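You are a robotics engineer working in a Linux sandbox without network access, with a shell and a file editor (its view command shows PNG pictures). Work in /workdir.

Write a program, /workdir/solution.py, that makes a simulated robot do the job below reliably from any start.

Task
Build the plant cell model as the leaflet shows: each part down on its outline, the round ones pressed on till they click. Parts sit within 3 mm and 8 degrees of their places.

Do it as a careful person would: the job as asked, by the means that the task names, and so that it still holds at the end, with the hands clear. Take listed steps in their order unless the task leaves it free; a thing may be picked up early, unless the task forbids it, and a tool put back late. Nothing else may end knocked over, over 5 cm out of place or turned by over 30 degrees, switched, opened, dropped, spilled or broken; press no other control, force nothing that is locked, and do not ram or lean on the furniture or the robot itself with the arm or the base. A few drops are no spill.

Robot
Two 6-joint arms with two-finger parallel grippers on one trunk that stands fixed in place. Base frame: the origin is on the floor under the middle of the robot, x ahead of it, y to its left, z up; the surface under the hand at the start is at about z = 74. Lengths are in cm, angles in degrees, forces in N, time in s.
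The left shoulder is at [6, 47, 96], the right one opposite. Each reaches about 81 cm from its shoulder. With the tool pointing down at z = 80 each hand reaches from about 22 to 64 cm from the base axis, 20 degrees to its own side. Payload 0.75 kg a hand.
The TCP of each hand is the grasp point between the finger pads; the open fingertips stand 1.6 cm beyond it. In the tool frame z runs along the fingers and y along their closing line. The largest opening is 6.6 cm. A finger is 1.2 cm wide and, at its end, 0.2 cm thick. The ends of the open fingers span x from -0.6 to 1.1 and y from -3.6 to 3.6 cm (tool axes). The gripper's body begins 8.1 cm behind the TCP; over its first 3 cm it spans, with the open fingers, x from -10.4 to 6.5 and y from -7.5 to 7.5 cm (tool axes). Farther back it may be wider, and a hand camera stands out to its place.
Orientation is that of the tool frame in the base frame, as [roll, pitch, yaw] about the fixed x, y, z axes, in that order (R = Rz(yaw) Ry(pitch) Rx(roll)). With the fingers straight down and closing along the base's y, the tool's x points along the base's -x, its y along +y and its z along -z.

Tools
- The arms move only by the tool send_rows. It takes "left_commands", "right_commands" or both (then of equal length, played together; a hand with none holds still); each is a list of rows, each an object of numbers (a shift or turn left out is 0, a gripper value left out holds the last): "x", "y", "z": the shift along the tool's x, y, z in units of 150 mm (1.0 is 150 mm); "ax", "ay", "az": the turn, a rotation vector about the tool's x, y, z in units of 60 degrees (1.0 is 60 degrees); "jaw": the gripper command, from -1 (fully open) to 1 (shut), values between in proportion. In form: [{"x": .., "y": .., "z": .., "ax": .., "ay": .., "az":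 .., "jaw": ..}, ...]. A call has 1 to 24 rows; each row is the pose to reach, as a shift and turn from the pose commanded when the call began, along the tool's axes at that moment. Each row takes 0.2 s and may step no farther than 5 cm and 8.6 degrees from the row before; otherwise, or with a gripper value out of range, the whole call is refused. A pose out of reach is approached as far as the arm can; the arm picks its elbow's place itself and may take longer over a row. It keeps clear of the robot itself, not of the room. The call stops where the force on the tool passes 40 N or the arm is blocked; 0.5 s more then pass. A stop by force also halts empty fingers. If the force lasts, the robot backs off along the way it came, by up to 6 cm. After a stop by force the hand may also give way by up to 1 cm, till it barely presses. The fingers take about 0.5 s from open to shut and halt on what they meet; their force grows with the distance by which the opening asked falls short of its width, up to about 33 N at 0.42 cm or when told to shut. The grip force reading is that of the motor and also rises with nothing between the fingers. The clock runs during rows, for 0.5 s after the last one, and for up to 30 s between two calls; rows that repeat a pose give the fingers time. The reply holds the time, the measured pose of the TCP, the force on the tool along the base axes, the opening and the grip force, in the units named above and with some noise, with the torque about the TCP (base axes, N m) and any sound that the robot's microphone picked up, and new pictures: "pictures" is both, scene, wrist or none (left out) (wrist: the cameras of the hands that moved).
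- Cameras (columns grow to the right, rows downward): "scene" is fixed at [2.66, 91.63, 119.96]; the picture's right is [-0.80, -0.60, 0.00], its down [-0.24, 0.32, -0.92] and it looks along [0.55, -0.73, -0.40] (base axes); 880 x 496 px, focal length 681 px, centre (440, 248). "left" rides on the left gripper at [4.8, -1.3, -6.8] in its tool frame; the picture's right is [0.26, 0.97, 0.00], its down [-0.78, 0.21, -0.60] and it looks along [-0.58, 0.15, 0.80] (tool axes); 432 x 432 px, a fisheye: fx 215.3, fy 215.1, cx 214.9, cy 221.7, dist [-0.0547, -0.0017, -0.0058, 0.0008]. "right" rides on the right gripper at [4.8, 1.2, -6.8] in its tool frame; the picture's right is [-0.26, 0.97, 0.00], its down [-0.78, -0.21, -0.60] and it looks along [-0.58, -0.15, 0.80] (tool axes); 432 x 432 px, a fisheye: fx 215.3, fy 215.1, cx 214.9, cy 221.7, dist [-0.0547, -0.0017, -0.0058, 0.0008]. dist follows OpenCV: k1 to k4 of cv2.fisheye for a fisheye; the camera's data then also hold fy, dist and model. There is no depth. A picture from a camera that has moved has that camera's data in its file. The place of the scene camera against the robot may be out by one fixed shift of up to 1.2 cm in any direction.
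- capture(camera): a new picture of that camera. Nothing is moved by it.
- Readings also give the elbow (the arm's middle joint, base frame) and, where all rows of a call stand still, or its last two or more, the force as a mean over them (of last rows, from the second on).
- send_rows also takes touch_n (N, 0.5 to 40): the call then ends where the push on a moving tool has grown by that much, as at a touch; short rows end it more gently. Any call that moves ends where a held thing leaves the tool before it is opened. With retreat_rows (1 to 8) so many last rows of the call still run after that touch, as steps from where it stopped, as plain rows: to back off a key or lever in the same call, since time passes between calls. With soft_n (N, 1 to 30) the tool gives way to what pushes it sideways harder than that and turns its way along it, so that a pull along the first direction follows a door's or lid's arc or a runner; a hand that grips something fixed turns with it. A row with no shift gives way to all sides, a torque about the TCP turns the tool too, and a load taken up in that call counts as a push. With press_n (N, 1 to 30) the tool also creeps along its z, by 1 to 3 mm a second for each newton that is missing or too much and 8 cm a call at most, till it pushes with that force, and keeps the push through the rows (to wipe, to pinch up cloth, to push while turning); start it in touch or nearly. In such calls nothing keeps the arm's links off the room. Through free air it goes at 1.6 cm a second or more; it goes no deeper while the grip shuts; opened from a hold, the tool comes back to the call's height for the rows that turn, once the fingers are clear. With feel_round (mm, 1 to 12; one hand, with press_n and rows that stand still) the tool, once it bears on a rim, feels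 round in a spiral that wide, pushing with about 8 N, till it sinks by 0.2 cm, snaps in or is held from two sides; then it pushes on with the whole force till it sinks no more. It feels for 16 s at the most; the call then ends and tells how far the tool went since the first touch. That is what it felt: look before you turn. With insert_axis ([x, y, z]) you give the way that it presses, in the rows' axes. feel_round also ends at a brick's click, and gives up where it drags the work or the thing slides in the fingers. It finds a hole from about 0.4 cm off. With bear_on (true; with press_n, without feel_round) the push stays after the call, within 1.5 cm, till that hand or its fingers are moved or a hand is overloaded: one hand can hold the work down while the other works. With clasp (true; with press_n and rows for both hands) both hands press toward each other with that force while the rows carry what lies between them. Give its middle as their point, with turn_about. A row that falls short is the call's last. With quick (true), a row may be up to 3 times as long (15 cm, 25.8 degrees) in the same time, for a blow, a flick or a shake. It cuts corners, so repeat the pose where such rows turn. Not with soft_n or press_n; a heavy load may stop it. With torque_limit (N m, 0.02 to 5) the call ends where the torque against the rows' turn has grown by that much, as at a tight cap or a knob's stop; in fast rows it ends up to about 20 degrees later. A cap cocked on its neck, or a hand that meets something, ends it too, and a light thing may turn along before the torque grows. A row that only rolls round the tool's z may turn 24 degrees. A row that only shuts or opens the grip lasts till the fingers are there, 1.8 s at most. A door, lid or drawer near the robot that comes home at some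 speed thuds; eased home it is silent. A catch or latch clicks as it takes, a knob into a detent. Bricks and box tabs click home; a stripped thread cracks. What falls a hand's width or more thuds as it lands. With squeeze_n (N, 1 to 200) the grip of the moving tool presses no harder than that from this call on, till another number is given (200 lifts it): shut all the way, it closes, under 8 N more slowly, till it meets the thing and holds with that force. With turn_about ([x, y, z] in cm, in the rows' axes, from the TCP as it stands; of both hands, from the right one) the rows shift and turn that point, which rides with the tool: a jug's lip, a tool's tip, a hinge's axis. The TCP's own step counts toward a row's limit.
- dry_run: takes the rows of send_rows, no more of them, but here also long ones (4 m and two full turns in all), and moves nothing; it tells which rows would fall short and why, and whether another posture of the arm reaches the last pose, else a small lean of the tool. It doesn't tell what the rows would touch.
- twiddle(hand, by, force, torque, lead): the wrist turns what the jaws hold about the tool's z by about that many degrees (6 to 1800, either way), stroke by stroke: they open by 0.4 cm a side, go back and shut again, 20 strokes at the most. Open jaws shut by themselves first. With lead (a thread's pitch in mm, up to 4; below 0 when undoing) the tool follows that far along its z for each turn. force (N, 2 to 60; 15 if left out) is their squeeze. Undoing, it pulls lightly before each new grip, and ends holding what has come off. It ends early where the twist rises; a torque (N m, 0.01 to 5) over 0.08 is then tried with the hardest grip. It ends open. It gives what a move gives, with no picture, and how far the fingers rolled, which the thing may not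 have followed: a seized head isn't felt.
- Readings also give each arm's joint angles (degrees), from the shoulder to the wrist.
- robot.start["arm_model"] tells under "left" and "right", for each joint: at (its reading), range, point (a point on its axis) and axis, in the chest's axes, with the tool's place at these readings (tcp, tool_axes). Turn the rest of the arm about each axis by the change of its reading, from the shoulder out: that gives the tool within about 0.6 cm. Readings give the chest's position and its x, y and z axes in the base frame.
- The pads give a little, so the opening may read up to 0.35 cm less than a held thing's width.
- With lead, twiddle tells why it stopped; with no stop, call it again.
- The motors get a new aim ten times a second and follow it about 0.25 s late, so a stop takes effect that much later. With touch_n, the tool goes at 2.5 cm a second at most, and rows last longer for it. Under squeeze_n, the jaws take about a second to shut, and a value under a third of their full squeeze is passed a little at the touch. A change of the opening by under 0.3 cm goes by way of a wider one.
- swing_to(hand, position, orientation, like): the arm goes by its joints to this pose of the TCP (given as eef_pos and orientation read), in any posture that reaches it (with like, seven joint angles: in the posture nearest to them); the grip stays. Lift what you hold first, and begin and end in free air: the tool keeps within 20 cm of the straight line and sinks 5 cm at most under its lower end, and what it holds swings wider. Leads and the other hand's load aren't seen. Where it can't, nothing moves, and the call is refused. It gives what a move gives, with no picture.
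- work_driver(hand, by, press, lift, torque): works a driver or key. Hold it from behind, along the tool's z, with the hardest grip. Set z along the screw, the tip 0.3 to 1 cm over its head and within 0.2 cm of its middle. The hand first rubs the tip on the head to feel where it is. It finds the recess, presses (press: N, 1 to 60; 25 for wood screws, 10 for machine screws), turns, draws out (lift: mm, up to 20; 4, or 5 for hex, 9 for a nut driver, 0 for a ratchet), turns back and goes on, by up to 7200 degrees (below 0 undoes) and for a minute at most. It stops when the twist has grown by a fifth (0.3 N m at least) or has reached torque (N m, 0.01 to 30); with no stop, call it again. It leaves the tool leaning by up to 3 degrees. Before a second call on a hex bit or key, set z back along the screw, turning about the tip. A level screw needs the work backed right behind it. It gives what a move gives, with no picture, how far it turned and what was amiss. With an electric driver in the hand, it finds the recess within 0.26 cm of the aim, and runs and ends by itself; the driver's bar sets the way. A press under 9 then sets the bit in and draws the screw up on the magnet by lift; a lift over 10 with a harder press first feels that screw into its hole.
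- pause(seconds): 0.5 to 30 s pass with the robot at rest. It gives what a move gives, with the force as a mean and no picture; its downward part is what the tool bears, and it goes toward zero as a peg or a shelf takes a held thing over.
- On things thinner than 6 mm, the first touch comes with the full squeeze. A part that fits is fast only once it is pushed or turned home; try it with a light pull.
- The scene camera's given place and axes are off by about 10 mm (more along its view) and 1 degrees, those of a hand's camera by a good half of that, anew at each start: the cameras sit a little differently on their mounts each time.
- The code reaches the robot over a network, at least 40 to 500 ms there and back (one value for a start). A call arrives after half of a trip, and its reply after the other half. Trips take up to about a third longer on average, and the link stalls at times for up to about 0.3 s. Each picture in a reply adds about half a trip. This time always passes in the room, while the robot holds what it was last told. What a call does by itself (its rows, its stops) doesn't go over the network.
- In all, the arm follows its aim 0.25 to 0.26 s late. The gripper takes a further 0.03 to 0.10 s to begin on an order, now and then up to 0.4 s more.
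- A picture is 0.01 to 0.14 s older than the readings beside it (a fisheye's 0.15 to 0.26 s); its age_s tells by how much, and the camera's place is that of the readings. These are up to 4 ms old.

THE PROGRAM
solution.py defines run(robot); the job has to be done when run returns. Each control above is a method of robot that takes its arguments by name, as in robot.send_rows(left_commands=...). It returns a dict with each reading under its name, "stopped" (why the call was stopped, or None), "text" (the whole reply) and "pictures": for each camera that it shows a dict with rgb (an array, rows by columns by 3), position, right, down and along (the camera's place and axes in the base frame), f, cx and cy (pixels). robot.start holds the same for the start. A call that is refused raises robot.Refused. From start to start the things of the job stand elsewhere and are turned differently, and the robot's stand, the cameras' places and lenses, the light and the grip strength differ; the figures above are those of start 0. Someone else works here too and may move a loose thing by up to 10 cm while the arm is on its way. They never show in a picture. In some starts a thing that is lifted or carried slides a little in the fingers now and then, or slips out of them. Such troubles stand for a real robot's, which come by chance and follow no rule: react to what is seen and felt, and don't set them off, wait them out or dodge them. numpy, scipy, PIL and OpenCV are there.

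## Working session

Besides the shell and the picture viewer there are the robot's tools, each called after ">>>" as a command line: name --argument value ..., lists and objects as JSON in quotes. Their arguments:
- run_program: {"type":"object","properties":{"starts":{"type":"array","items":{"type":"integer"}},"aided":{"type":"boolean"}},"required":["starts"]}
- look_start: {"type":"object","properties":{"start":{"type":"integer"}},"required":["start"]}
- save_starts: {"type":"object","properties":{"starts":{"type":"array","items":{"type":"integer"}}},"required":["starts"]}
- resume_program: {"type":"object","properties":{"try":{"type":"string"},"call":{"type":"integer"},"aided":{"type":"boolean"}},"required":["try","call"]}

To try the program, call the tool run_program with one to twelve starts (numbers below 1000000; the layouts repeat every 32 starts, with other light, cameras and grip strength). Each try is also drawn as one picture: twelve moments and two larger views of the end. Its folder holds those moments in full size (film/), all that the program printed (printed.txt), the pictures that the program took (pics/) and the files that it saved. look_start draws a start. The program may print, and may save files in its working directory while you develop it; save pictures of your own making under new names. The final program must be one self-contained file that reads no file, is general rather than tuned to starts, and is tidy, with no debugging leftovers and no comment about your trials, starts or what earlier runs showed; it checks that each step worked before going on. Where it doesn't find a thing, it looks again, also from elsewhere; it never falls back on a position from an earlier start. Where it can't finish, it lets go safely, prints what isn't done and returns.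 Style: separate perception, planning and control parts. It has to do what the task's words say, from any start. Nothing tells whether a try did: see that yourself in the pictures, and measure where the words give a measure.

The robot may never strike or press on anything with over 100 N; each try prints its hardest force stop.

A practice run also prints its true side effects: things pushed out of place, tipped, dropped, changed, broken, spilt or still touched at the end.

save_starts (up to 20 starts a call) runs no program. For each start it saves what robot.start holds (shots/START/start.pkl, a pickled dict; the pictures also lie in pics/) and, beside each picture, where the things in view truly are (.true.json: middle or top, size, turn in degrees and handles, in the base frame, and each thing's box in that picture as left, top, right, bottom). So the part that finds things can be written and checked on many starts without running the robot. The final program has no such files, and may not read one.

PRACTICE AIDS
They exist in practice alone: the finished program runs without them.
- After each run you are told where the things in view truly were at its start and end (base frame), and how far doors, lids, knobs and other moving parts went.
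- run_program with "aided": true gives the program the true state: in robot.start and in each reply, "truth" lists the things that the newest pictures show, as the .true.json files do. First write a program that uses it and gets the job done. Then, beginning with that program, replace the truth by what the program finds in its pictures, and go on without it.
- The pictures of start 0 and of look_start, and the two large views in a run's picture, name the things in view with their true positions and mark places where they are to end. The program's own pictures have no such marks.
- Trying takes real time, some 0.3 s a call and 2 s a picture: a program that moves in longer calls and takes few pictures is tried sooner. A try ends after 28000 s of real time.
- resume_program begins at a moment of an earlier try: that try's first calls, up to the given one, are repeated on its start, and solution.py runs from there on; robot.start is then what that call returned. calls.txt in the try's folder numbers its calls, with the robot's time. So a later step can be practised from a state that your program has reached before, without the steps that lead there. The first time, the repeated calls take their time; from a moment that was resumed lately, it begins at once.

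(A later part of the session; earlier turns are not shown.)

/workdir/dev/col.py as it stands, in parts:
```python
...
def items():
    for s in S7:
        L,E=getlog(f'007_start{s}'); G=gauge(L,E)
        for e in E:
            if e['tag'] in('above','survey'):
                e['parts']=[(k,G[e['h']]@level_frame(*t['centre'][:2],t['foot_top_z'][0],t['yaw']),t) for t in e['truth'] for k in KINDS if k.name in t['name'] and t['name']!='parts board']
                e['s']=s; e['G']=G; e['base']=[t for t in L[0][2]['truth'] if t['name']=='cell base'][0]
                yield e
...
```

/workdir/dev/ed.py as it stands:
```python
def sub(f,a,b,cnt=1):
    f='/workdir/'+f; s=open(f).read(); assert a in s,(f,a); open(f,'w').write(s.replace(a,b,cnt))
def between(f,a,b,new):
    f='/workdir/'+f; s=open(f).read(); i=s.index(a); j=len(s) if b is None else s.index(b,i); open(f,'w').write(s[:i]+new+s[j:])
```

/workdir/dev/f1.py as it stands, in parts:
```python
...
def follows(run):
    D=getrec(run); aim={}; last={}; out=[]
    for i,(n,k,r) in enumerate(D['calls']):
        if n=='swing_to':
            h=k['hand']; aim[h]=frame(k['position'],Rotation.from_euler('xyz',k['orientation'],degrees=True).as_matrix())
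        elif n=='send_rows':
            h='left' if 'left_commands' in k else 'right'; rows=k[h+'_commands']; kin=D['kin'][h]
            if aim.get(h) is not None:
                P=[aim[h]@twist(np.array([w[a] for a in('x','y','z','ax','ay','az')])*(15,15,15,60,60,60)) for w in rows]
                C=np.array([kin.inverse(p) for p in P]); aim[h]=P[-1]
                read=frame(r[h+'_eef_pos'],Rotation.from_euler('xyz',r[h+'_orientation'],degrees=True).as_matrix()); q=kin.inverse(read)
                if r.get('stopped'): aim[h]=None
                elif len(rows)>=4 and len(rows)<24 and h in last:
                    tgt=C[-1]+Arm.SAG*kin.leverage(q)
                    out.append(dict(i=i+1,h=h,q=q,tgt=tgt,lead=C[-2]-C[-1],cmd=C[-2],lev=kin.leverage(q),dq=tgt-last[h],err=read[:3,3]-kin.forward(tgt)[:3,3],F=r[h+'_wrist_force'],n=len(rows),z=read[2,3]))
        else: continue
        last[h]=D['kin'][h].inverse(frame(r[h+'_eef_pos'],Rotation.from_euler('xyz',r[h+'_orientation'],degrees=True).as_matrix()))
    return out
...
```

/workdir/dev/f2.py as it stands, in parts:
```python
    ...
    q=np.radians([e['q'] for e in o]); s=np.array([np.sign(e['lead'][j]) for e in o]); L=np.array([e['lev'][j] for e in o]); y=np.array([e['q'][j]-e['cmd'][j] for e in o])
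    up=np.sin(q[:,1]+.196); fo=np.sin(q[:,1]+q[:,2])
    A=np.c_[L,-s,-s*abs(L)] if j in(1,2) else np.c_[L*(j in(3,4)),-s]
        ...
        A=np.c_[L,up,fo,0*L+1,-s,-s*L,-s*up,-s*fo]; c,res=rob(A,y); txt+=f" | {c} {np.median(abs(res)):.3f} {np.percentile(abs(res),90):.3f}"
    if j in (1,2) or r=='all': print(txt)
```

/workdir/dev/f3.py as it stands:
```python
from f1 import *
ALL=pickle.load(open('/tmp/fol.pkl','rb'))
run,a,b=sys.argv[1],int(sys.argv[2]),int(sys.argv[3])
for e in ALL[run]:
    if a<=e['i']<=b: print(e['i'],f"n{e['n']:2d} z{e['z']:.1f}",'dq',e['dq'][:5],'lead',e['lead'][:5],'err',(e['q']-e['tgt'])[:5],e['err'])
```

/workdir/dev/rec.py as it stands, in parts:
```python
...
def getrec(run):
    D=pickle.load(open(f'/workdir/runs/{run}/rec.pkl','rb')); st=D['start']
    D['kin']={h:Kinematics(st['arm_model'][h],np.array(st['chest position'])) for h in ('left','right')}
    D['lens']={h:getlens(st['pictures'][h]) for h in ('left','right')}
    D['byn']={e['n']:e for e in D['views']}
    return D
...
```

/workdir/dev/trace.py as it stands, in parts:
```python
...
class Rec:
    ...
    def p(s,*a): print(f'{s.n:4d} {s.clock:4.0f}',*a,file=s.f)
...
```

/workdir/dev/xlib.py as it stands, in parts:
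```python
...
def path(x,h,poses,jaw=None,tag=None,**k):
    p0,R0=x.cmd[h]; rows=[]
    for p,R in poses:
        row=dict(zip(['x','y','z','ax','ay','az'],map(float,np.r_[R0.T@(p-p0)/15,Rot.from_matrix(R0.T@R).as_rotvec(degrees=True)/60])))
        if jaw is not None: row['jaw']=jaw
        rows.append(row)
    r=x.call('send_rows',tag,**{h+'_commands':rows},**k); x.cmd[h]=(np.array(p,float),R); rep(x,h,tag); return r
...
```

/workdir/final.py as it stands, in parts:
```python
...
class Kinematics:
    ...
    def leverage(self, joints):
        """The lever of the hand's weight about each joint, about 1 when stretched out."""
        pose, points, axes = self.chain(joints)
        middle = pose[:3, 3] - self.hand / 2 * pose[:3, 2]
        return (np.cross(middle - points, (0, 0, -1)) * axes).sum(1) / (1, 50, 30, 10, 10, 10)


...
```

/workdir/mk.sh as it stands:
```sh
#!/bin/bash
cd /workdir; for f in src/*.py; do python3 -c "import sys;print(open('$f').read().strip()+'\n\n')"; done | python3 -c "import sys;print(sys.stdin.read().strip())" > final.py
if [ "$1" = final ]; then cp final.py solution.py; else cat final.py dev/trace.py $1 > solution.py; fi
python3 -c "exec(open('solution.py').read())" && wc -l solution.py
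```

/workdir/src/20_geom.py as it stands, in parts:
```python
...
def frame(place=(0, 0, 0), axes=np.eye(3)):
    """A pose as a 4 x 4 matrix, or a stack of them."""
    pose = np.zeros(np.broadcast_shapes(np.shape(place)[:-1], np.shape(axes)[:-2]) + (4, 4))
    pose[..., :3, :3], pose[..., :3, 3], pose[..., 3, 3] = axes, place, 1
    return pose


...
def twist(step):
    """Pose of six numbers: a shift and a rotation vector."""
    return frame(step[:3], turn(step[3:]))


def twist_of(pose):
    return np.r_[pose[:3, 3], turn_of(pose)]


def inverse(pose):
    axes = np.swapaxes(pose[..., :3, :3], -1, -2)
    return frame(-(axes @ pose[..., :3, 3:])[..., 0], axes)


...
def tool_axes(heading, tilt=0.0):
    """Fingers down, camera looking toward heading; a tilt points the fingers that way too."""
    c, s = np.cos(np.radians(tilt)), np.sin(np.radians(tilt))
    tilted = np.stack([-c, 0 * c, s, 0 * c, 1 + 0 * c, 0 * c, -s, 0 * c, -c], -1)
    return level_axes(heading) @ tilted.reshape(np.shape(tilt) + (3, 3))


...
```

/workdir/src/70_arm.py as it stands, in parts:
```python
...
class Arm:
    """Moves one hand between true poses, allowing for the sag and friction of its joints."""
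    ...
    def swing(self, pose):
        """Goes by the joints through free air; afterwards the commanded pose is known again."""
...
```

```bash
cd /workdir/runs/009_start6 && sed -n 457,461p calls.txt | cut -c1-400; grep -c . calls.txt; grep -i -c short calls.txt ../00[89]*/calls.txt; cd ../../dev; python3 - <<'E'
from rec import *
D=getrec('009_start6')
print(D['calls'][457][2].keys()); print([c[2]['text'] for c in D['calls'] if 'text' in c[2]][0])
E
python3 f3.py 009_start6 476 560
```

```text
457 780.9 s send_rows
458 782.1 s send_rows
459 782.2 s capture
460 783.8 s send_rows
461 783.9 s capture
543
calls.txt:0
../008_start11/calls.txt:0
../008_start12/calls.txt:0
../008_start2/calls.txt:0
../008_start4/calls.txt:0
../009_start12/calls.txt:0
../009_start2/calls.txt:0
../009_start4/calls.txt:0
../009_start6/calls.txt:0
dict_keys(['stopped', 'clock', 'left_eef_pos', 'left_orientation', 'left_wrist_force', 'left_wrist_torque', 'left_finger_gap', 'left_finger_force', 'left_joint angles', 'left_elbow', 'right_eef_pos', 'right_orientation', 'right_wrist_force', 'right_wrist_torque', 'right_finger_gap', 'right_finger_force', 'right_joint angles', 'right_elbow', 'right hand out of reach, approached as far as the arm can', "right joints allow a turn about the tool's z of", 'chest position', 'chest axes'])
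clock: 285.2
left_eef_pos: [30.57, 44.07, 97.18]
left_orientation: [174.7, 1.7, 177.6]
left_wrist_force: [-0.3, 0.4, 0.0]
left_mean force: [-0.1, 0.05, 0.06]
left_wrist_torque: [-0.01, 0.01, -0.02]
left_finger_gap: 6.63
left_finger_force: 0.0
left_joint angles: [11.3, -19.0, 0.0, 127.0, -5.8, 71.4, 10.8]
left_elbow: [2.03, 47.94, 126.28]
right_eef_pos: [40.32, -23.47, 78.06]
right_orientation: [178.7, 0.6, -30.4]
right_wrist_force: [-0.7, -0.3, 3.5]
right_mean force: [0.93, -0.42, 12.72]
right_wrist_torque: [0.19, -0.25, -0.05]
right_finger_gap: 1.5
right_finger_force: 27.5
right_joint angles: [34.5, 30.7, 0.0, 103.0, -0.1, 47.6, -115.1]
right_elbow: [23.04, -35.38, 118.72]
right joints allow a turn about the tool's z of: [290.0, -60.0]
the right tool went since the first touch: [-0.02, 0.22, -0.68]
chest position: [-0.01, -0.01, 96.0]
chest axes: [[1.0, 0.0, 0.0002], [0.0, 1.0, 0.0], [-0.0002, 0.0, 1.0]]
heard: snap
stopped in row 1 (right hand): it sank and bears again, or is held from two sides; the commanded pose is now the measured one
476 n 6 z81.2 dq [-0.01 -8.34 -0.37  2.12  8.37] lead [ 0.   -0.75 -0.55  0.25  0.3 ] err [ 0.05 -0.83  0.28  0.54  1.96] [-0.55 -0.35  0.48]
477 n 7 z80.8 dq [ 3.08 -0.49  2.26 -5.9  -6.84] lead [ 0.18 -0.75  0.55 -0.25 -0.3 ] err [ 0.11 -0.85  0.32  0.67  1.86] [-0.53 -0.38  0.42]
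479 n 5 z79.6 dq [ 0.29  3.58  0.02 -2.5  -5.03] lead [ 0.18  0.75 -0.17 -0.25 -0.3 ] err [ 0.19 -1.11  0.09  0.77  1.95] [-0.36 -0.22  0.57]
480 n 7 z77.3 dq [-0.19  7.79 -0.03 -3.88 -8.16] lead [-0.18  0.75 -0.55 -0.25 -0.3 ] err [ 0.18 -2.8   0.57  1.88  3.3 ] [-0.58 -0.39  1.25]
482 n 5 z77.3 dq [-0.52  2.26 -0.66 -0.79 -2.5 ] lead [-0.18  0.75 -0.55 -0.25 -0.3 ] err [ 0.22 -2.06  0.22  1.13  2.85] [-0.36 -0.28  1.  ]
484 n 5 z77.4 dq [-0.14  1.93 -0.18 -1.12 -2.77] lead [-0.18  0.75 -0.55 -0.25 -0.3 ] err [ 0.06 -1.89 -0.03  1.44  3.04] [-0.32 -0.25  0.98]
487 n 6 z82.2 dq [-0.01 -8.58 -0.63  3.19  8.6 ] lead [ 0.   -0.74 -0.55  0.25  0.3 ] err [-0.06 -1.36 -0.21  0.63  3.02] [-0.36 -0.39  0.84]
488 n21 z81.4 dq [-19.26  -0.1    2.13  24.57 -11.17] lead [-0.18  0.74  0.55  0.25 -0.3 ] err [-0.09 -1.81 -0.31 -0.7   3.34] [-0.36 -0.26  0.95]
490 n 5 z80.5 dq [ 0.08  3.88  0.64  1.   -5.72] lead [ 0.18  0.74  0.55  0.25 -0.3 ] err [-0.03 -1.95 -0.31 -0.77  3.69] [-0.42 -0.25  1.02]
491 n 8 z77.4 dq [  0.03   8.71   0.7    2.   -10.78] lead [ 0.06  0.74  0.51  0.25 -0.3 ] err [ 0.02 -2.17  0.15 -0.9   3.11] [-0.43 -0.23  0.97]
493 n 5 z77.3 dq [-0.04  2.28 -0.16  0.95 -3.22] lead [-0.01  0.74 -0.55  0.25 -0.3 ] err [ 0.11 -1.89 -0.06 -1.09  3.07] [-0.35 -0.19  0.9 ]
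495 n 4 z77.2 dq [-0.08  1.82  0.05  1.05 -3.01] lead [-0.18  0.74  0.55  0.25 -0.3 ] err [ 0.03 -1.78  0.24 -1.    3.41] [-0.71 -0.35  0.84]
498 n 6 z82.2 dq [-0.03 -8.76 -0.91 -1.23  9.6 ] lead [ 0.   -0.74 -0.55 -0.25  0.3 ] err [ 0.19 -1.64 -0.43 -0.51  3.29] [-0.37 -0.13  0.93]
499 n17 z81.3 dq [ 12.34   9.16  -5.76 -14.93   3.13] lead [ 0.18  0.77 -0.55 -0.25  0.3 ] err [ 0.12 -1.34 -0.38  0.26  3.13] [-0.32 -0.2   0.94]
501 n 5 z80.2 dq [-0.26  3.53  0.52 -0.66 -5.45] lead [-0.18  0.77  0.55 -0.25 -0.3 ] err [-0.2  -1.6   0.08  0.22  2.91] [-0.4  -0.42  0.93]
502 n 7 z77.3 dq [ 0.2   7.73  0.03 -1.34 -9.03] lead [ 0.18  0.77 -0.55 -0.25 -0.3 ] err [ 0.15 -1.68 -0.08  0.32  2.98] [-0.28 -0.19  0.99]
504 n 4 z77.2 dq [-0.09  1.45  0.17 -0.25 -2.84] lead [-0.18  0.77  0.55 -0.25 -0.3 ] err [-0.   -1.43  0.28  0.56  2.91] [-0.58 -0.39  0.85]
506 n 5 z77.3 dq [-0.08  1.44 -0.25 -0.53 -2.91] lead [-0.14  0.77 -0.55 -0.25 -0.3 ] err [-0.04 -1.5  -0.24  0.44  3.1 ] [-0.25 -0.22  0.96]
509 n 6 z82.3 dq [-0.02 -7.89 -0.56  1.24  8.3 ] lead [ 0.   -0.77 -0.55  0.25  0.3 ] err [ 0.01 -1.16 -0.51  0.2   3.33] [-0.32 -0.26  0.95]
513 n 5 z80.5 dq [ 0.07  4.54  0.73 -2.31 -6.36] lead [ 0.18  0.72  0.55 -0.25 -0.3 ] err [ 0.09 -2.17 -0.51  1.26  3.79] [-0.26 -0.19  1.02]
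514 n 8 z77.5 dq [ -0.09   9.66   0.94  -5.91 -11.28] lead [-0.03  0.72  0.55 -0.25 -0.3 ] err [-0.04 -2.53  0.08  2.48  3.56] [-0.44 -0.29  1.  ]
516 n 5 z77.5 dq [ 0.02  2.56 -0.12 -2.35 -3.48] lead [ 0.17  0.72 -0.55 -0.25 -0.3 ] err [ 0.02 -2.27 -0.35  2.42  3.58] [-0.23 -0.13  0.99]
518 n 5 z77.3 dq [ 0.02  2.24  0.4  -2.56 -3.67] lead [ 0.15  0.72  0.55 -0.25 -0.3 ] err [ 0.19 -2.22  0.28  1.91  3.19] [-0.53 -0.33  0.86]
521 n 6 z82.2 dq [-0.05 -9.72 -1.03  4.76 10.25] lead [ 0.   -0.71 -0.55  0.25  0.3 ] err [-0.15 -1.65 -0.76  0.93  3.59] [-0.18 -0.2   0.92]
522 n22 z81.3 dq [-12.07  14.08 -11.87  18.49  10.19] lead [-0.18  0.78 -0.55  0.25  0.3 ] err [-0.02 -1.5  -0.14 -0.24  2.89] [-0.4  -0.2   0.95]
524 n 5 z80.2 dq [-0.53  3.75  0.43  0.61 -5.45] lead [-0.18  0.78  0.55  0.25 -0.3 ] err [ 0.16 -1.68  0.12 -0.33  2.81] [-0.51 -0.18  0.96]
525 n 7 z77.2 dq [-0.16  7.69 -0.05  0.82 -8.86] lead [-0.15  0.78 -0.55  0.25 -0.3 ] err [ 0.18 -1.71 -0.05 -0.4   3.1 ] [-0.39 -0.12  1.03]
527 n 4 z77.2 dq [ 0.57  1.24  0.11 -0.2  -2.67] lead [ 0.18  0.78  0.55 -0.25 -0.3 ] err [ 0.33 -1.26  0.28 -0.53  2.76] [-0.67 -0.24  0.79]
529 n 5 z77.3 dq [-0.54  1.23 -0.31  0.72 -2.7 ] lead [-0.18  0.78 -0.55  0.25 -0.3 ] err [ 0.17 -1.18 -0.14 -0.4   3.08] [-0.48 -0.17  0.85]
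532 n 6 z82.1 dq [-0.02 -7.75 -0.51 -0.48  8.21] lead [ 0.   -0.77 -0.55 -0.25  0.3 ] err [ 0.12 -0.96 -0.57 -0.67  3.08] [-0.27 -0.24  0.86]
533 n21 z81.2 dq [ -7.21  -8.75  14.64  14.49 -25.53] lead [-0.18 -0.71  0.55  0.25 -0.3 ] err [ 0.04 -1.98 -0.38 -2.33  3.59] [-0.44 -0.28  0.86]
535 n 5 z80.3 dq [-0.05  4.52  0.81  3.89 -6.46] lead [-0.02  0.71  0.55  0.25 -0.3 ] err [ 0.04 -2.49 -0.37 -2.55  3.89] [-0.4  -0.2   1.04]
536 n 8 z77.2 dq [ -0.04  10.23   0.77   8.64 -11.42] lead [ 0.    0.71  0.38  0.25 -0.3 ] err [ 0.04 -2.49  0.   -3.65  3.16] [-0.35 -0.19  0.94]
538 n 4 z77.3 dq [ 0.06  2.38 -0.06  3.5  -3.02] lead [ 0.18  0.71 -0.55  0.25 -0.3 ] err [-0.05 -2.41 -0.1  -3.51  3.11] [-0.27 -0.19  0.93]
540 n 4 z77.2 dq [-0.    2.37  0.12  3.46 -3.08] lead [ 0.09  0.71  0.55  0.25 -0.3 ] err [ 0.09 -2.36  0.35 -3.88  3.15] [-0.68 -0.31  0.83]
543 n 6 z82.0 dq [ -0.04 -10.02  -1.03  -5.72  10.48] lead [ 0.   -0.7  -0.55 -0.25  0.3 ] err [ 0.1  -1.55 -0.65 -1.71  3.49] [-0.34 -0.18  0.8 ]
```

```bash
cd /workdir/dev && cat > c4.py <<'E'
from rec import *
import collections
keys=collections.Counter()
for run in sys.argv[1:]:
    D=getrec(run)
    for i,(n,k,r) in enumerate(D['calls']):
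        for a,b in r.items():
            if ' ' in a and not a.endswith(('joint angles','mean force')) and not a.startswith('chest') and 'allow a turn' not in a:
                keys[a]+=1
                h='left' if 'left' in a else 'right'
                if 'went since' not in a: print(run,i+1,a[:28],b,r[h+'_eef_pos'],r[h+'_joint angles'])
print(keys)
E
python3 c4.py 008_start{11,12,2,4} 009_start{12,2,4,6} | cut -c1-230 | awk 'NR%1==0' | head -70
```

```text
008_start11 341 left hand out of reach, appr row 8 (row 8: joint 2 at its end (1 is at the shoulder); short by 0.4 cm and 2.0 degrees) [43.52, 8.25, 77.27] [37.6, 69.4, 0.0, 32.9, 23.3, 96.6, 49.5]
008_start12 102 stopped in row 6 (right hand the held thing left the tool; the commanded pose is now the measured one [58.27, -15.55, 81.22] [30.7, 51.5, 0.0, 57.0, 1.4, 55.9, -0.3]
008_start2 76 stops so far 1, the hardest at 40 N [36.18, 6.03, 77.4] [60.6, 57.9, 0.0, 51.4, -1.0, 58.8, -4.2]
008_start2 76 stopped in row 2 (right hand the force on the tool passed its limit at 40 N (the readings are from after the stop); the commanded pose is now the measured one [36.18, 6.03, 77.4] [60.6, 57.9, 0.0, 51.4, -1.0, 58.8, -
008_start2 77 stops so far 1, the hardest at 40 N [36.64, 7.04, 80.47] [60.9, 55.8, 0.0, 50.0, -1.6, 59.4, -3.3]
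008_start2 79 stops so far 1, the hardest at 40 N [36.44, 7.01, 80.78] [60.9, 68.6, 0.0, 22.9, -1.1, 83.1, -2.2]
008_start2 81 stops so far 1, the hardest at 40 N [36.73, 6.47, 80.09] [60.3, 70.3, 0.0, 20.6, -0.4, 85.0, -3.3]
008_start2 83 stops so far 1, the hardest at 40 N [36.83, 6.82, 79.71] [60.4, 71.1, 0.0, 19.8, -0.7, 84.2, -3.2]
008_start2 84 stops so far 1, the hardest at 40 N [36.66, 6.61, 79.2] [60.4, 70.7, 0.0, 21.5, -0.6, 83.5, -3.2]
008_start2 85 stops so far 1, the hardest at 40 N [36.87, 7.06, 80.64] [60.4, 71.2, 0.0, 17.8, -0.6, 85.4, -3.2]
008_start2 86 stops so far 1, the hardest at 40 N [36.7, 6.74, 80.8] [60.4, 70.4, 0.0, 19.0, -0.6, 85.9, -3.2]
008_start2 88 stops so far 1, the hardest at 40 N [36.8, 6.6, 80.82] [60.4, 71.3, 0.0, 17.3, -0.8, 87.2, -3.3]
008_start2 90 stops so far 1, the hardest at 40 N [36.74, 6.76, 80.88] [60.4, 70.5, 0.0, 18.7, -0.5, 86.0, -3.1]
008_start2 92 stops so far 1, the hardest at 40 N [36.75, 6.57, 78.82] [60.4, 70.5, 0.0, 22.7, -0.7, 82.3, -3.3]
008_start2 93 stops so far 1, the hardest at 40 N [36.53, 6.25, 77.99] [60.4, 70.3, 0.0, 24.8, -0.7, 81.4, -3.2]
008_start2 94 stops so far 1, the hardest at 40 N [36.6, 6.42, 78.33] [60.4, 70.5, 0.0, 23.7, -0.6, 82.0, -3.2]
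008_start2 95 stops so far 1, the hardest at 40 N [36.66, 6.45, 79.6] [60.4, 70.8, 0.0, 20.5, -0.7, 84.8, -2.9]
008_start2 97 stops so far 1, the hardest at 40 N [36.6, 6.5, 79.9] [60.4, 70.9, 0.0, 19.7, -0.5, 85.6, -3.5]
008_start2 99 stops so far 1, the hardest at 40 N [36.8, 6.65, 80.69] [60.4, 71.3, 0.0, 17.6, -0.7, 86.7, -3.3]
008_start2 101 stops so far 1, the hardest at 40 N [36.78, 6.7, 79.19] [60.4, 70.6, 0.0, 21.7, -0.6, 83.0, -3.2]
008_start2 102 stops so far 1, the hardest at 40 N [36.48, 6.22, 78.08] [60.4, 70.3, 0.0, 24.5, -0.5, 81.9, -3.2]
008_start2 103 stops so far 1, the hardest at 40 N [36.48, 6.26, 78.18] [60.4, 70.4, 0.0, 24.1, -0.4, 82.1, -3.2]
008_start2 104 stops so far 1, the hardest at 40 N [36.64, 6.54, 78.98] [60.3, 70.4, 0.0, 22.5, -0.4, 82.9, -3.3]
008_start2 105 stops so far 1, the hardest at 40 N [36.65, 6.56, 78.93] [60.3, 70.4, 0.0, 22.8, -0.4, 82.6, -3.3]
008_start2 106 stops so far 1, the hardest at 40 N [36.73, 6.73, 84.41] [60.4, 66.1, 0.0, 20.9, -0.4, 87.0, -3.3]
008_start2 108 stops so far 1, the hardest at 40 N [36.7, 6.71, 88.03] [60.4, 62.0, 0.0, 22.2, -0.4, 88.0, -3.3]
008_start2 109 stops so far 1, the hardest at 40 N [36.69, 6.67, 88.08] [60.4, 62.3, 0.0, 21.6, -0.5, 88.5, -3.3]
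008_start2 110 stops so far 1, the hardest at 40 N [30.03, -41.96, 97.06] [11.8, -18.6, 0.0, 126.6, 0.1, 72.2, 12.0]
008_start2 111 stops so far 1, the hardest at 40 N [30.07, -41.98, 97.1] [11.8, -18.6, 0.0, 126.6, 0.0, 72.1, 12.0]
008_start2 113 stops so far 1, the hardest at 40 N [30.09, -41.96, 97.14] [11.7, -18.7, 0.0, 126.5, 0.0, 72.1, 12.0]
008_start2 114 stops so far 1, the hardest at 40 N [61.64, -36.88, 80.41] [11.3, 43.4, 0.0, 74.5, -4.0, 47.4, 13.8]
008_start2 116 stops so far 1, the hardest at 40 N [37.9, -9.98, 92.02] [47.0, 40.3, 0.0, 56.8, 5.6, 97.1, 21.9]
008_start2 118 stops so far 1, the hardest at 40 N [54.12, -22.13, 91.75] [27.5, 33.4, 0.0, 68.8, -0.6, 68.1, 2.5]
008_start2 120 stops so far 1, the hardest at 40 N [62.08, -44.02, 91.89] [1.7, 38.4, 0.0, 59.7, 4.1, 73.0, -24.4]
008_start2 122 stops so far 1, the hardest at 40 N [37.77, -45.93, 91.94] [5.2, 8.0, 0.0, 109.2, -5.3, 77.5, -18.3]
008_start2 124 stops so far 1, the hardest at 40 N [30.01, -42.08, 96.88] [11.6, -18.7, 0.0, 127.1, 0.0, 71.7, 11.6]
008_start2 125 stops so far 1, the hardest at 40 N [30.03, -42.08, 96.91] [11.6, -18.7, 0.0, 127.0, 0.0, 71.7, 11.6]
008_start2 127 stops so far 1, the hardest at 40 N [30.02, -42.06, 96.96] [11.6, -18.7, 0.0, 127.0, 0.0, 71.7, 11.6]
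008_start2 129 stops so far 1, the hardest at 40 N [30.02, -42.06, 96.98] [11.6, -18.7, 0.0, 127.0, 0.0, 71.7, 11.6]
008_start2 131 stops so far 1, the hardest at 40 N [30.02, -42.06, 96.99] [11.6, -18.8, 0.0, 126.9, 0.0, 71.7, 11.6]
008_start2 133 stops so far 1, the hardest at 40 N [30.02, -42.06, 97.0] [11.6, -18.8, 0.0, 126.9, -0.1, 71.7, 11.6]
008_start2 135 stops so far 1, the hardest at 40 N [30.02, -42.07, 97.01] [11.6, -18.8, 0.0, 126.9, -0.1, 71.7, 11.6]
008_start2 137 stops so far 1, the hardest at 40 N [30.02, -42.07, 97.01] [11.6, -18.8, 0.0, 126.9, -0.1, 71.7, 11.6]
008_start2 139 stops so far 1, the hardest at 40 N [30.03, -42.08, 97.02] [11.6, -18.8, 0.0, 126.9, -0.1, 71.7, 11.6]
008_start2 141 stops so far 1, the hardest at 40 N [30.03, -42.08, 97.02] [11.6, -18.8, 0.0, 126.9, -0.1, 71.7, 11.6]
008_start2 143 stops so far 1, the hardest at 40 N [30.03, -42.08, 97.02] [11.6, -18.8, 0.0, 126.9, -0.1, 71.7, 11.6]
008_start2 145 stops so far 1, the hardest at 40 N [30.03, -42.08, 97.02] [11.6, -18.8, 0.0, 126.9, -0.1, 71.7, 11.6]
008_start2 147 stops so far 1, the hardest at 40 N [30.03, -42.08, 97.03] [11.6, -18.8, 0.0, 126.9, -0.1, 71.7, 11.6]
008_start2 148 stops so far 1, the hardest at 40 N [30.03, -42.08, 97.03] [11.6, -18.8, 0.0, 126.9, -0.1, 71.7, 11.6]
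008_start2 149 stops so far 1, the hardest at 40 N [30.03, -42.08, 97.03] [11.6, -18.8, 0.0, 126.9, -0.1, 71.7, 11.6]
008_start2 150 stops so far 1, the hardest at 40 N [30.03, -42.08, 97.03] [11.6, -18.9, 0.0, 126.9, -0.1, 71.7, 11.6]
008_start2 151 stops so far 2, the hardest at 40 N [30.03, -42.08, 97.03] [11.6, -18.9, 0.0, 126.9, -0.1, 71.7, 11.6]
008_start2 151 stopped in row 3 (left hand) the force on the tool passed its limit at 40 N (the readings are from after the stop); the commanded pose is now the measured one [36.55, 5.83, 77.78] [53.6, 48.2, 0.0, 69.4, -0.4, 67.2,
008_start2 152 stops so far 2, the hardest at 40 N [30.03, -42.08, 97.03] [11.6, -18.9, 0.0, 126.9, -0.1, 71.7, 11.6]
008_start2 153 stops so far 2, the hardest at 40 N [30.03, -42.08, 97.03] [11.6, -18.9, 0.0, 126.9, -0.1, 71.7, 11.6]
008_start2 155 stops so far 2, the hardest at 40 N [30.03, -42.08, 97.03] [11.6, -18.9, 0.0, 126.9, -0.1, 71.7, 11.6]
008_start2 157 stops so far 2, the hardest at 40 N [30.03, -42.08, 97.04] [11.6, -18.9, 0.0, 126.9, -0.1, 71.7, 11.6]
008_start2 159 stops so far 2, the hardest at 40 N [30.03, -42.08, 97.04] [11.6, -18.9, 0.0, 126.9, -0.1, 71.7, 11.6]
008_start2 160 stops so far 2, the hardest at 40 N [30.03, -42.08, 97.04] [11.6, -18.9, 0.0, 126.9, -0.1, 71.7, 11.6]
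008_start2 161 stops so far 2, the hardest at 40 N [30.03, -42.08, 97.04] [11.6, -18.9, 0.0, 126.9, -0.1, 71.7, 11.6]
008_start2 162 stops so far 2, the hardest at 40 N [30.03, -42.08, 97.04] [11.6, -18.9, 0.0, 126.9, -0.1, 71.7, 11.6]
008_start2 164 stops so far 2, the hardest at 40 N [30.03, -42.08, 97.04] [11.6, -18.9, 0.0, 126.9, -0.1, 71.7, 11.6]
008_start2 166 stops so far 2, the hardest at 40 N [30.03, -42.08, 97.04] [11.6, -18.9, 0.0, 126.9, -0.1, 71.7, 11.6]
008_start2 168 stops so far 2, the hardest at 40 N [30.03, -42.08, 97.04] [11.6, -18.9, 0.0, 126.9, -0.1, 71.7, 11.6]
008_start2 169 stops so far 2, the hardest at 40 N [30.03, -42.08, 97.05] [11.6, -18.9, 0.0, 126.9, -0.1, 71.7, 11.6]
008_start2 170 stops so far 2, the hardest at 40 N [30.03, -42.08, 97.05] [11.6, -18.9, 0.0, 126.9, -0.1, 71.7, 11.6]
008_start2 171 stops so far 2, the hardest at 40 N [30.03, -42.08, 97.05] [11.6, -18.9, 0.0, 126.9, -0.1, 71.7, 11.6]
008_start2 173 stops so far 2, the hardest at 40 N [30.03, -42.08, 97.05] [11.6, -18.9, 0.0, 126.9, -0.1, 71.7, 11.6]
008_start2 175 stops so far 2, the hardest at 40 N [30.03, -42.08, 97.05] [11.6, -18.9, 0.0, 126.9, -0.1, 71.7, 11.6]
008_start2 177 stops so far 2, the hardest at 40 N [30.03, -42.08, 97.05] [11.6, -18.9, 0.0, 126.9, -0.1, 71.7, 11.6]Traceback (most recent call last):
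  File "/workdir/dev/c4.py", line 11, in <module>
    if 'went since' not in a: print(run,i+1,a[:28],b,r[h+'_eef_pos'],r[h+'_joint angles'])
                              ~~~~~^^^^^^^^^^^^^^^^^^^^^^^^^^^^^^^^^^^^^^^^^^^^^^^^^^^^^^^
BrokenPipeError: [Errno 32] Broken pipe
```

```bash
cd /workdir/dev && python3 c4.py 008_start{11,12,2,4} 009_start{12,2,4,6} | grep 'out of reach' | grep -v Counter | sed 's/ hand out of reach, app[r]*//; s/(1 is at the shoulder)//' | awk '{k=$1; c[k]++; if(c[k]<=4) print}' | cut -c1-260
```

```text
008_start11 341 left row 8 (row 8: joint 2 at its end ; short by 0.4 cm and 2.0 degrees) [43.52, 8.25, 77.27] [37.6, 69.4, 0.0, 32.9, 23.3, 96.6, 49.5]
008_start4 409 right row 6 (row 6: joint 2 at its end ; short by 1.0 cm and 6.0 degrees) [41.25, -14.65, 78.61] [47.9, 69.6, 0.0, 33.4, -14.1, 113.6, -19.6]
008_start4 411 right row 1 (row 1: joint 2 at its end ; short by 0.4 cm and 1.0 degrees) [41.22, -14.68, 78.57] [48.0, 69.9, 0.0, 33.0, -14.3, 114.0, -19.8]
008_start4 413 right row 4 (row 4: joint 2 at its end ; short by 0.5 cm and 2.0 degrees) [41.54, -14.44, 77.73] [48.0, 69.2, 0.0, 35.3, -14.3, 110.2, -19.5]
009_start2 89 left row 4 (row 4: joint 2 at its end ; short by 0.7 cm and 4.0 degrees) [41.28, 7.56, 79.12] [52.9, 69.8, 0.0, 27.0, -12.9, 104.7, -32.7]
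009_start4 84 right row 1 (row 1: the arm can't take that pose from this posture; short by 0.0 cm and 3.0 degrees) [38.55, -3.38, 78.2] [53.7, 43.4, 0.0, 78.7, -1.6, 46.2, -5.2]
009_start4 182 right row 1 (row 1: the arm would meet the robot's body; short by 0.7 cm and 0.0 degrees) [28.46, -3.09, 78.9] [81.1, 42.5, 0.0, 97.0, -68.6, 56.0, 131.2]
009_start4 183 right row 1 (row 1: the arm would meet the robot's body; short by 1.1 cm and 3.0 degrees) [28.46, -3.09, 78.89] [81.2, 42.5, 0.0, 97.0, -68.8, 55.9, 131.3]
009_start4 184 right row 1 (row 1: the arm would meet the robot's body; short by 1.8 cm and 4.0 degrees) [28.45, -3.09, 78.89] [81.2, 42.5, 0.0, 97.1, -68.9, 55.9, 131.3]
009_start6 458 right row 3 (row 3: the arm would meet the robot's body; short by 0.9 cm and 0.0 degrees) [24.69, -36.99, 76.86] [35.9, 11.7, 0.0, 145.8, -16.4, 30.6, -42.8]
009_start6 480 right row 4 (row 4: the arm would meet the robot's body; short by 0.7 cm and 0.0 degrees) [24.18, -37.34, 77.32] [42.1, 14.9, 0.0, 141.8, -22.3, 41.6, -31.4]
```

```bash
cd /workdir/dev && python3 - <<'E'
from ed import *
sub('dev/f1.py',"if r.get('stopped'): aim[h]=None","if r.get('stopped') or any('out of reach' in a for a in r): aim[h]=None")
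sub('dev/f2.py',"""    up=np.sin""","""    if len(o)<10: continue
    up=np.sin""")
sub('dev/f2.py',"if j in (1,2) or r=='all': print(txt)","if r=='all' or j==2: print(txt)")
E
rm /tmp/fol.pkl; python3 f2.py; cat > f4.py <<'E'
from f1 import *
ALL=pickle.load(open('/tmp/fol.pkl','rb'))
o=[e for r in ALL for e in ALL[r] if e['z']>78.6]
for j in range(6):
    out=[]
    for lo,hi in((0,.04),(.04,.15),(.15,.3),(.3,.6),(.6,1.5),(1.5,4),(4,12),(12,200)):
        u=[e for e in o if lo<=abs(e['dq'][j])<hi and (np.sign(e['lead'][j])==np.sign(e['dq'][j]))]
        v=np.array([(e['q'][j]-e['tgt'][j])*np.sign(e['dq'][j]) for e in u])
        if len(v)>4: out.append(f"{hi}:{np.median(v):+.2f}~{np.median(abs(v-np.median(v))):.2f}({len(v)})")
    print('j',j+1,*out)
E
python3 f4.py
```

```text
j1 all           319 [0.   0.15] 0.087 0.239
j2 all           616 [1.49 0.35 0.9 ] 0.161 0.471 | [ 1.85 -0.46 -0.15  0.13  0.62 -0.34  1.06  0.19] 0.165 0.462
j3 008_start11    73 [0.47 0.03 0.35] 0.149 0.432 | [ 1.17 -0.62  0.2  -0.31 -0.01  1.34 -0.7  -0.38] 0.133 0.447
j3 008_start12    38 [ 0.44 -0.17  0.69] 0.212 0.445 | [-0.82 -0.18  1.53 -0.09 -0.47 -0.71 -0.51  2.2 ] 0.138 0.402
j3 008_start2     43 [ 0.23  0.99 -0.62] 0.207 0.710 | [-1.4   0.76  0.37  0.52  0.68 -1.68  1.05  0.65] 0.158 0.517
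j3 008_start4     99 [0.43 0.13 0.39] 0.233 0.699 | [-2.08 -0.43  4.55 -1.4  -0.33 -0.33 -0.56  1.71] 0.170 0.639
j3 009_start12    70 [ 0.46  0.62 -0.29] 0.206 0.690 | [-3.91 -1.38  0.97  4.33  5.07 -2.42 -1.88 -1.04] 0.188 0.600
j3 009_start2    107 [0.25 0.21 0.24] 0.260 0.695 | [-1.1   0.45  0.79  0.16  0.42 -0.95  0.48  0.56] 0.262 0.709
j3 009_start4     33 [ 0.41 -0.06  0.45] 0.167 0.494 | [-0.58 -0.94  1.59  0.24  0.91 -0.07 -0.72  0.16] 0.089 0.509
j3 009_start6     79 [0.36 0.07 0.49] 0.136 0.472 | [ 0.05  0.66  0.01 -0.16  0.61  1.23  0.28 -1.72] 0.134 0.503
j3 all           542 [0.34 0.24 0.24] 0.199 0.637 | [-0.86  0.07  1.47 -0.23  0.34  0.36 -0.08 -0.21] 0.192 0.648
j4 all           279 [0.34 0.18] 0.093 0.251
j5 all           607 [0.14 0.28] 0.156 0.447
j6 all           417 [0.   0.18] 0.121 0.368
j 1 0.04:-0.00~0.03(118) 0.15:-0.01~0.06(99) 0.3:-0.03~0.08(91) 0.6:+0.01~0.06(59) 1.5:+0.03~0.05(49) 4:+0.06~0.06(64) 12:+0.03~0.09(44) 200:+0.02~0.10(176)
j 2 0.04:-0.01~0.03(18) 0.15:-0.02~0.05(36) 0.3:-0.07~0.11(36) 0.6:-0.29~0.17(90) 1.5:-0.16~0.23(97) 4:-0.01~0.18(194) 12:-0.03~0.13(162) 200:+0.02~0.17(164)
j 3 0.04:-0.03~0.12(8) 0.15:+0.10~0.13(50) 0.3:+0.02~0.16(43) 0.6:+0.07~0.19(72) 1.5:+0.08~0.20(174) 4:+0.01~0.20(77) 12:+0.12~0.27(98) 200:+0.14~0.20(193)
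j 4 0.04:+0.00~0.06(112) 0.15:+0.05~0.08(172) 0.3:+0.04~0.10(127) 0.6:+0.05~0.13(84) 1.5:+0.08~0.09(59) 4:+0.09~0.10(44) 12:+0.10~0.11(110) 200:+0.11~0.10(71)
j 5 0.04:+0.08~0.12(13) 0.15:+0.04~0.14(19) 0.3:+0.01~0.18(38) 0.6:-0.03~0.15(43) 1.5:-0.06~0.23(102) 4:+0.00~0.16(147) 12:+0.03~0.16(197) 200:+0.11~0.16(161)
j 6 0.04:+0.03~0.08(49) 0.15:+0.03~0.10(85) 0.3:+0.02~0.12(89) 0.6:-0.02~0.14(75) 1.5:+0.02~0.13(55) 4:+0.07~0.14(55) 12:+0.01~0.14(63) 200:+0.01~0.11(283)
```

```bash
cd /workdir/dev && cat > f5.py <<'E'
from f1 import *
ALL=pickle.load(open('/tmp/fol.pkl','rb'))
for j in range(6):
    P={(a,b):[] for a in(0,1) for b in (0,1)}
    for r in ALL:
        o=[e for e in ALL[r] if e['z']>78.6 and abs(e['lead'][j])>=.99*[.18,.33,.55,.25,.3,.2][j]]
        for k,e in enumerate(o):
            if e['n']>9 or abs(e['dq'][j])<.1: continue
            for same in(0,1):
                prev=[p for p in o[max(k-3,0):k] if p['h']==e['h'] and abs(p['q']-e['q'])[:3].max()<6 and (np.sign(p['lead'][j])==np.sign(e['lead'][j]))==same and abs(p['dq'][j])>.1]
                if prev:
                    f=lambda x:(x['q'][j]-x['tgt'][j])*np.sign(x['lead'][j])
                    P[same,int(prev[-1]['n']>9)].append((f(prev[-1]),f(e)))
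    print('j',j+1,*[f"same{k[0]} long{k[1]} n{len(v)} r{np.corrcoef(np.clip(v,-.8,.8).T)[0,1]:.2f} sd{np.clip(v,-.8,.8)[:,1].std():.2f} |" for k,v in P.items() if len(v)>5])
o=[e for r in ALL for e in ALL[r] if e['z']>78.6 and abs(e['lead'][2])>.5 and abs(e['dq'][2])>.3]
for nm,sel in(('short',lambda e:e['n']<=9),('long',lambda e:e['n']>9)):
  for s in(1,-1):
    for s2 in (1,-1):
        v=np.array([(e['q'][2]-e['tgt'][2])*s for e in o if sel(e) and np.sign(e['lead'][2])==s and np.sign(e['lead'][1])==s2]); print(nm,'j3',s,'j2',s2,len(v),np.percentile(v,[10,25,50,75,90]))
E
python3 f5.py
```

```text
j 1 same0 long0 n59 r-0.54 sd0.12 | same0 long1 n55 r-0.72 sd0.12 | same1 long0 n84 r0.57 sd0.12 | same1 long1 n34 r0.61 sd0.11 |
j 2 same0 long0 n173 r-0.05 sd0.27 | same0 long1 n48 r-0.15 sd0.25 | same1 long0 n189 r0.18 sd0.26 | same1 long1 n68 r0.44 sd0.25 |
j 3 same0 long0 n164 r-0.32 sd0.31 | same0 long1 n71 r-0.41 sd0.34 | same1 long0 n182 r0.41 sd0.35 | same1 long1 n58 r0.06 sd0.30 |
j 4 same0 long0 n93 r-0.36 sd0.21 | same0 long1 n28 r-0.22 sd0.11 | same1 long0 n83 r0.40 sd0.29 | same1 long1 n27 r0.00 sd0.13 |
j 5 same0 long0 n180 r-0.22 sd0.30 | same0 long1 n83 r-0.13 sd0.24 | same1 long0 n205 r0.41 sd0.29 | same1 long1 n62 r0.30 sd0.28 |
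j 6 same0 long0 n122 r-0.23 sd0.24 | same0 long1 n41 r0.05 sd0.17 | same1 long0 n125 r0.18 sd0.27 | same1 long1 n59 r0.29 sd0.19 |
short j3 1 j2 1 98 [-0.21 -0.01  0.17  0.36  0.47]
short j3 1 j2 -1 57 [-0.32 -0.13  0.07  0.25  0.45]
short j3 -1 j2 1 71 [-0.4  -0.23 -0.09  0.15  0.27]
short j3 -1 j2 -1 121 [-0.59 -0.22  0.05  0.25  0.49]
long j3 1 j2 1 53 [-0.14 -0.05  0.16  0.37  0.51]
long j3 1 j2 -1 134 [-0.16  0.06  0.2   0.39  0.54]
long j3 -1 j2 1 117 [-0.41 -0.14  0.14  0.43  0.82]
long j3 -1 j2 -1 12 [-0.21 -0.02  0.07  0.14  0.28]
```

```bash
cd /workdir/dev && cat > c5.py <<'E'
from rec import *
def P(r,h): return frame(r[h+'_eef_pos'],Rotation.from_euler('xyz',r[h+'_orientation'],degrees=True).as_matrix())
for run in sys.argv[1:]:
    D=getrec(run); C=[c for c in D['calls'] if c[0]!='capture']
    for i,(n,k,r) in enumerate(C[:-3]):
        if 'feel_round' in k:
            h='left' if 'left_commands' in k else 'right'; kin=D['kin'][h]; aim=P(r,h); out=[]
            for n2,k2,r2 in C[i+1:i+4]:
                if n2!='send_rows' or r2.get('stopped'): break
                w=k2[h+'_commands'][-1]; aim=aim@twist(np.array([w[a] for a in('x','y','z','ax','ay','az')])*(15,15,15,60,60,60))
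                q=kin.inverse(P(r2,h)); out.append(f"z{r2[h+'_eef_pos'][2]:.1f} q-cmd {(q-kin.inverse(aim))[1:3]}")
            print(run,r['stopped'][30:62],f"z{r[h+'_eef_pos'][2]:.1f} lev {kin.leverage(q)[1]:.2f}",*out)
E
python3 c5.py 009_start{12,2,4,6} | cut -c1-200
```

```text
Traceback (most recent call last):
  File "/workdir/dev/c5.py", line 12, in <module>
    print(run,r['stopped'][30:62],f"z{r[h+'_eef_pos'][2]:.1f} lev {kin.leverage(q)[1]:.2f}",*out)
              ~~~~~~~~~~~~^^^^^^^
TypeError: 'NoneType' object is not subscriptable
```

```bash
cd /workdir/dev && sed -i "s/r\['stopped'\]\[30:62\]/(r['stopped'] or '')[30:52]/" c5.py && python3 c5.py 009_start{12,2,4,6} | cut -c1-200
```

```text
009_start12  z78.6 lev 1.12 z78.3 q-cmd [-1.91 -0.85] z78.0 q-cmd [-1.74 -0.65] z79.7 q-cmd [2.06 0.39]
009_start2  it sank and bears aga z77.7 lev 1.14 z80.3 q-cmd [0.35 0.07]
009_start2  it sank and bears aga z77.7 lev 1.18 z77.7 q-cmd [ 0.08 -0.25] z81.3 q-cmd [ 0.96 -1.03] z83.0 q-cmd [ 0.58 -0.54]
009_start2  it sank and bears aga z78.0 lev 1.13 z78.0 q-cmd [ 0.06 -0.15] z81.5 q-cmd [0.32 0.3 ] z83.2 q-cmd [0.2  0.29]
009_start2  z78.8 lev 1.13 z79.3 q-cmd [ 2.69 -0.49]
009_start2 it sank and bears agai z78.3 lev 1.10 z78.3 q-cmd [ 0.01 -0.08] z81.8 q-cmd [ 0.68 -0.12] z83.2 q-cmd [0.62 0.04]
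009_start2  z78.7 lev 0.91 z78.0 q-cmd [ 0.99 -0.1 ] z80.1 q-cmd [2.41 0.02] z81.1 q-cmd [ 2.33 -0.07]
009_start2  z78.7 lev 0.98 z79.7 q-cmd [2.03 0.45]
009_start2  it sank and bears aga z78.5 lev 0.97 z78.5 q-cmd [-0.04  0.05] z82.2 q-cmd [0.41 0.1 ] z83.8 q-cmd [ 0.55 -0.22]
009_start2 it sank and bears agai z78.7 lev 1.16 z78.7 q-cmd [-0.01  0.03] z82.3 q-cmd [0.41 0.12] z84.0 q-cmd [0.23 0.13]
009_start2  it sank and bears aga z78.4 lev 1.13 z78.4 q-cmd [-0.01  0.01] z82.0 q-cmd [ 0.69 -0.54] z83.8 q-cmd [0.19 0.05]
009_start6  it sank and bears aga z78.1 lev 0.84 z78.1 q-cmd [-0.01 -0.  ] z81.8 q-cmd [0.39 0.11] z83.5 q-cmd [0.41 0.05]
009_start6  it sank and bears aga z78.0 lev 0.84 z78.1 q-cmd [-0.01 -0.04] z81.8 q-cmd [ 0.44 -0.07] z83.5 q-cmd [0.27 0.25]
009_start6  it sank and bears aga z77.9 lev 0.84 z77.9 q-cmd [ 0.04 -0.07] z81.7 q-cmd [ 0.51 -0.25] z83.4 q-cmd [ 0.48 -0.21]
009_start6  it sank and bears aga z77.9 lev 0.82 z78.0 q-cmd [-0.01 -0.04] z81.7 q-cmd [0.24 0.22] z83.5 q-cmd [0.23 0.24]
009_start6  it sank and bears aga z78.0 lev 0.80 z78.0 q-cmd [-1.62 -0.85] z78.0 q-cmd [-2.17 -0.99] z77.9 q-cmd [-2.67 -1.34]
009_start6  it sank and bears aga z78.3 lev 0.87 z78.3 q-cmd [0. 0.] z82.0 q-cmd [0.35 0.22] z83.6 q-cmd [0.41 0.19]
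```

```bash
cd /workdir && cat > dev/x2.py <<'E'
def run(robot):
    arm=Arm(robot,'right'); out=[]
    for y in(-62,-47,-37,-25,-12,0):
        for heading in(0,60,120,180,-60,-120):
            for tilt in(-20,0,25):
                if tilt==-20: arm.swing(frame((40,y,90),tool_axes(heading)))
                P=[frame((x,y,76.5),tool_axes(heading,tilt)) for x in np.arange(38,15,-1.0)]
                rows=[dict(zip(("x","y","z","ax","ay","az"),(twist_of(inverse(arm.aim)@p)/(15,15,15,60,60,60)).tolist())) for p in P]
                try: t=robot.dry_run(right_commands=rows)['text']
                except robot.Refused as e: t='REF '+str(e)
                out.append((y,heading,tilt,t))
    pickle.dump(out,open('dry.pkl','wb'))
E
./mk.sh dev/x2.py
```

```text
2086 solution.py
```

>>> run_program --starts '[6]' --aided true

```text
start 6: the program crashed; ended at 21 s after 37 calls; force stops 0; side effects: none; picture: runs/010_start6/film.png
truly, at the start (base frame, cm): cell base middle [51.8, -18.3, 75.3], turned 87.0 degrees; blue vacuole middle [57.0, -51.5, 75.9], turned -5.0 degrees; green chloroplast middle [35.6, -33.4, 74.9], turned -153.0 degrees; green chloroplast middle [28.1, 12.3, 74.9], turned 47.0 degrees; green chloroplast middle [59.5, -42.0, 75.5], turned 5.0 degrees; orange mitochondrion middle [37.4, 26.7, 74.9], turned 57.0 degrees; orange mitochondrion middle [36.6, -23.4, 74.9], turned -77.0 degrees; orange mitochondrion middle [32.6, -8.2, 74.9], turned -56.0 degrees; pink golgi body middle [24.6, -37.4, 74.9], turned 88.0 degrees; teal reticulum middle [62.1, 15.2, 75.5], turned -80.0 degrees; yellow reticulum middle [34.7, 4.7, 74.9], turned -160.0 degrees; purple nucleus middle [68.7, 10.6, 75.4], turned -161.0 degrees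; red vesicle middle [46.1, 31.4, 74.9], turned -112.0 degrees; red vesicle middle [51.5, -61.7, 74.9], turned -4.0 degrees; white starch grain middle [44.3, -47.8, 75.6], turned 106.0 degrees; black nucleolus middle [56.4, 8.4, 75.4], turned -30.0 degrees
truly, at the end (base frame, cm): cell base middle [51.8, -18.3, 75.3], turned 87.0 degrees; blue vacuole middle [57.0, -51.5, 75.9], turned -5.0 degrees; green chloroplast middle [35.6, -33.4, 74.9], turned -153.0 degrees; green chloroplast middle [28.1, 12.3, 74.9], turned 47.0 degrees; green chloroplast middle [59.5, -42.0, 75.5], turned 5.0 degrees; orange mitochondrion middle [37.4, 26.7, 74.9], turned 57.0 degrees; orange mitochondrion middle [36.6, -23.4, 74.9], turned -77.0 degrees; orange mitochondrion middle [32.6, -8.2, 74.9], turned -56.0 degrees; pink golgi body middle [24.6, -37.4, 74.9], turned 88.0 degrees; teal reticulum middle [62.1, 15.2, 75.5], turned -80.0 degrees; yellow reticulum middle [34.7, 4.7, 74.9], turned -160.0 degrees; purple nucleus middle [68.7, 10.6, 75.4], turned -161.0 degrees; red vesicle middle [46.1, 31.4, 74.9], turned -112.0 degrees; red vesicle middle [51.5, -61.7, 74.9], turned -4.0 degrees; white starch grain middle [44.3, -47.8, 75.6], turned 106.0 degrees; black nucleolus middle [56.4, 8.4, 75.4], turned -30.0 degrees
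Traceback (most recent call last):
  File "solution.py", line 2080, in run
    if tilt==-20: arm.swing(frame((40,y,90),tool_axes(heading)))
                  ~~~~~~~~~^^^^^^^^^^^^^^^^^^^^^^^^^^^^^^^^^^^^^
  File "solution.py", line 1598, in swing
    self._note(self.robot.swing_to(
               ~~~~~~~~~~~~~~~~~~~^
Refused: it found no way there; nothing moved
```

```bash
cd /workdir && python3 - <<'E'
import sys; sys.path.insert(0,'dev')
from ed import *
sub('dev/x2.py',"""                if tilt==-20: arm.swing(frame((40,y,90),tool_axes(heading)))
""","""                if tilt==-20:
                    try: arm.swing(frame((40,y,90),tool_axes(heading)))
                    except robot.Refused: break
""")
sub('dev/x2.py',"(0,60,120,180,-60,-120)","(0,45,90,130,165,-45,-90,-130)")
E
./mk.sh dev/x2.py
```

```text
2088 solution.py
```

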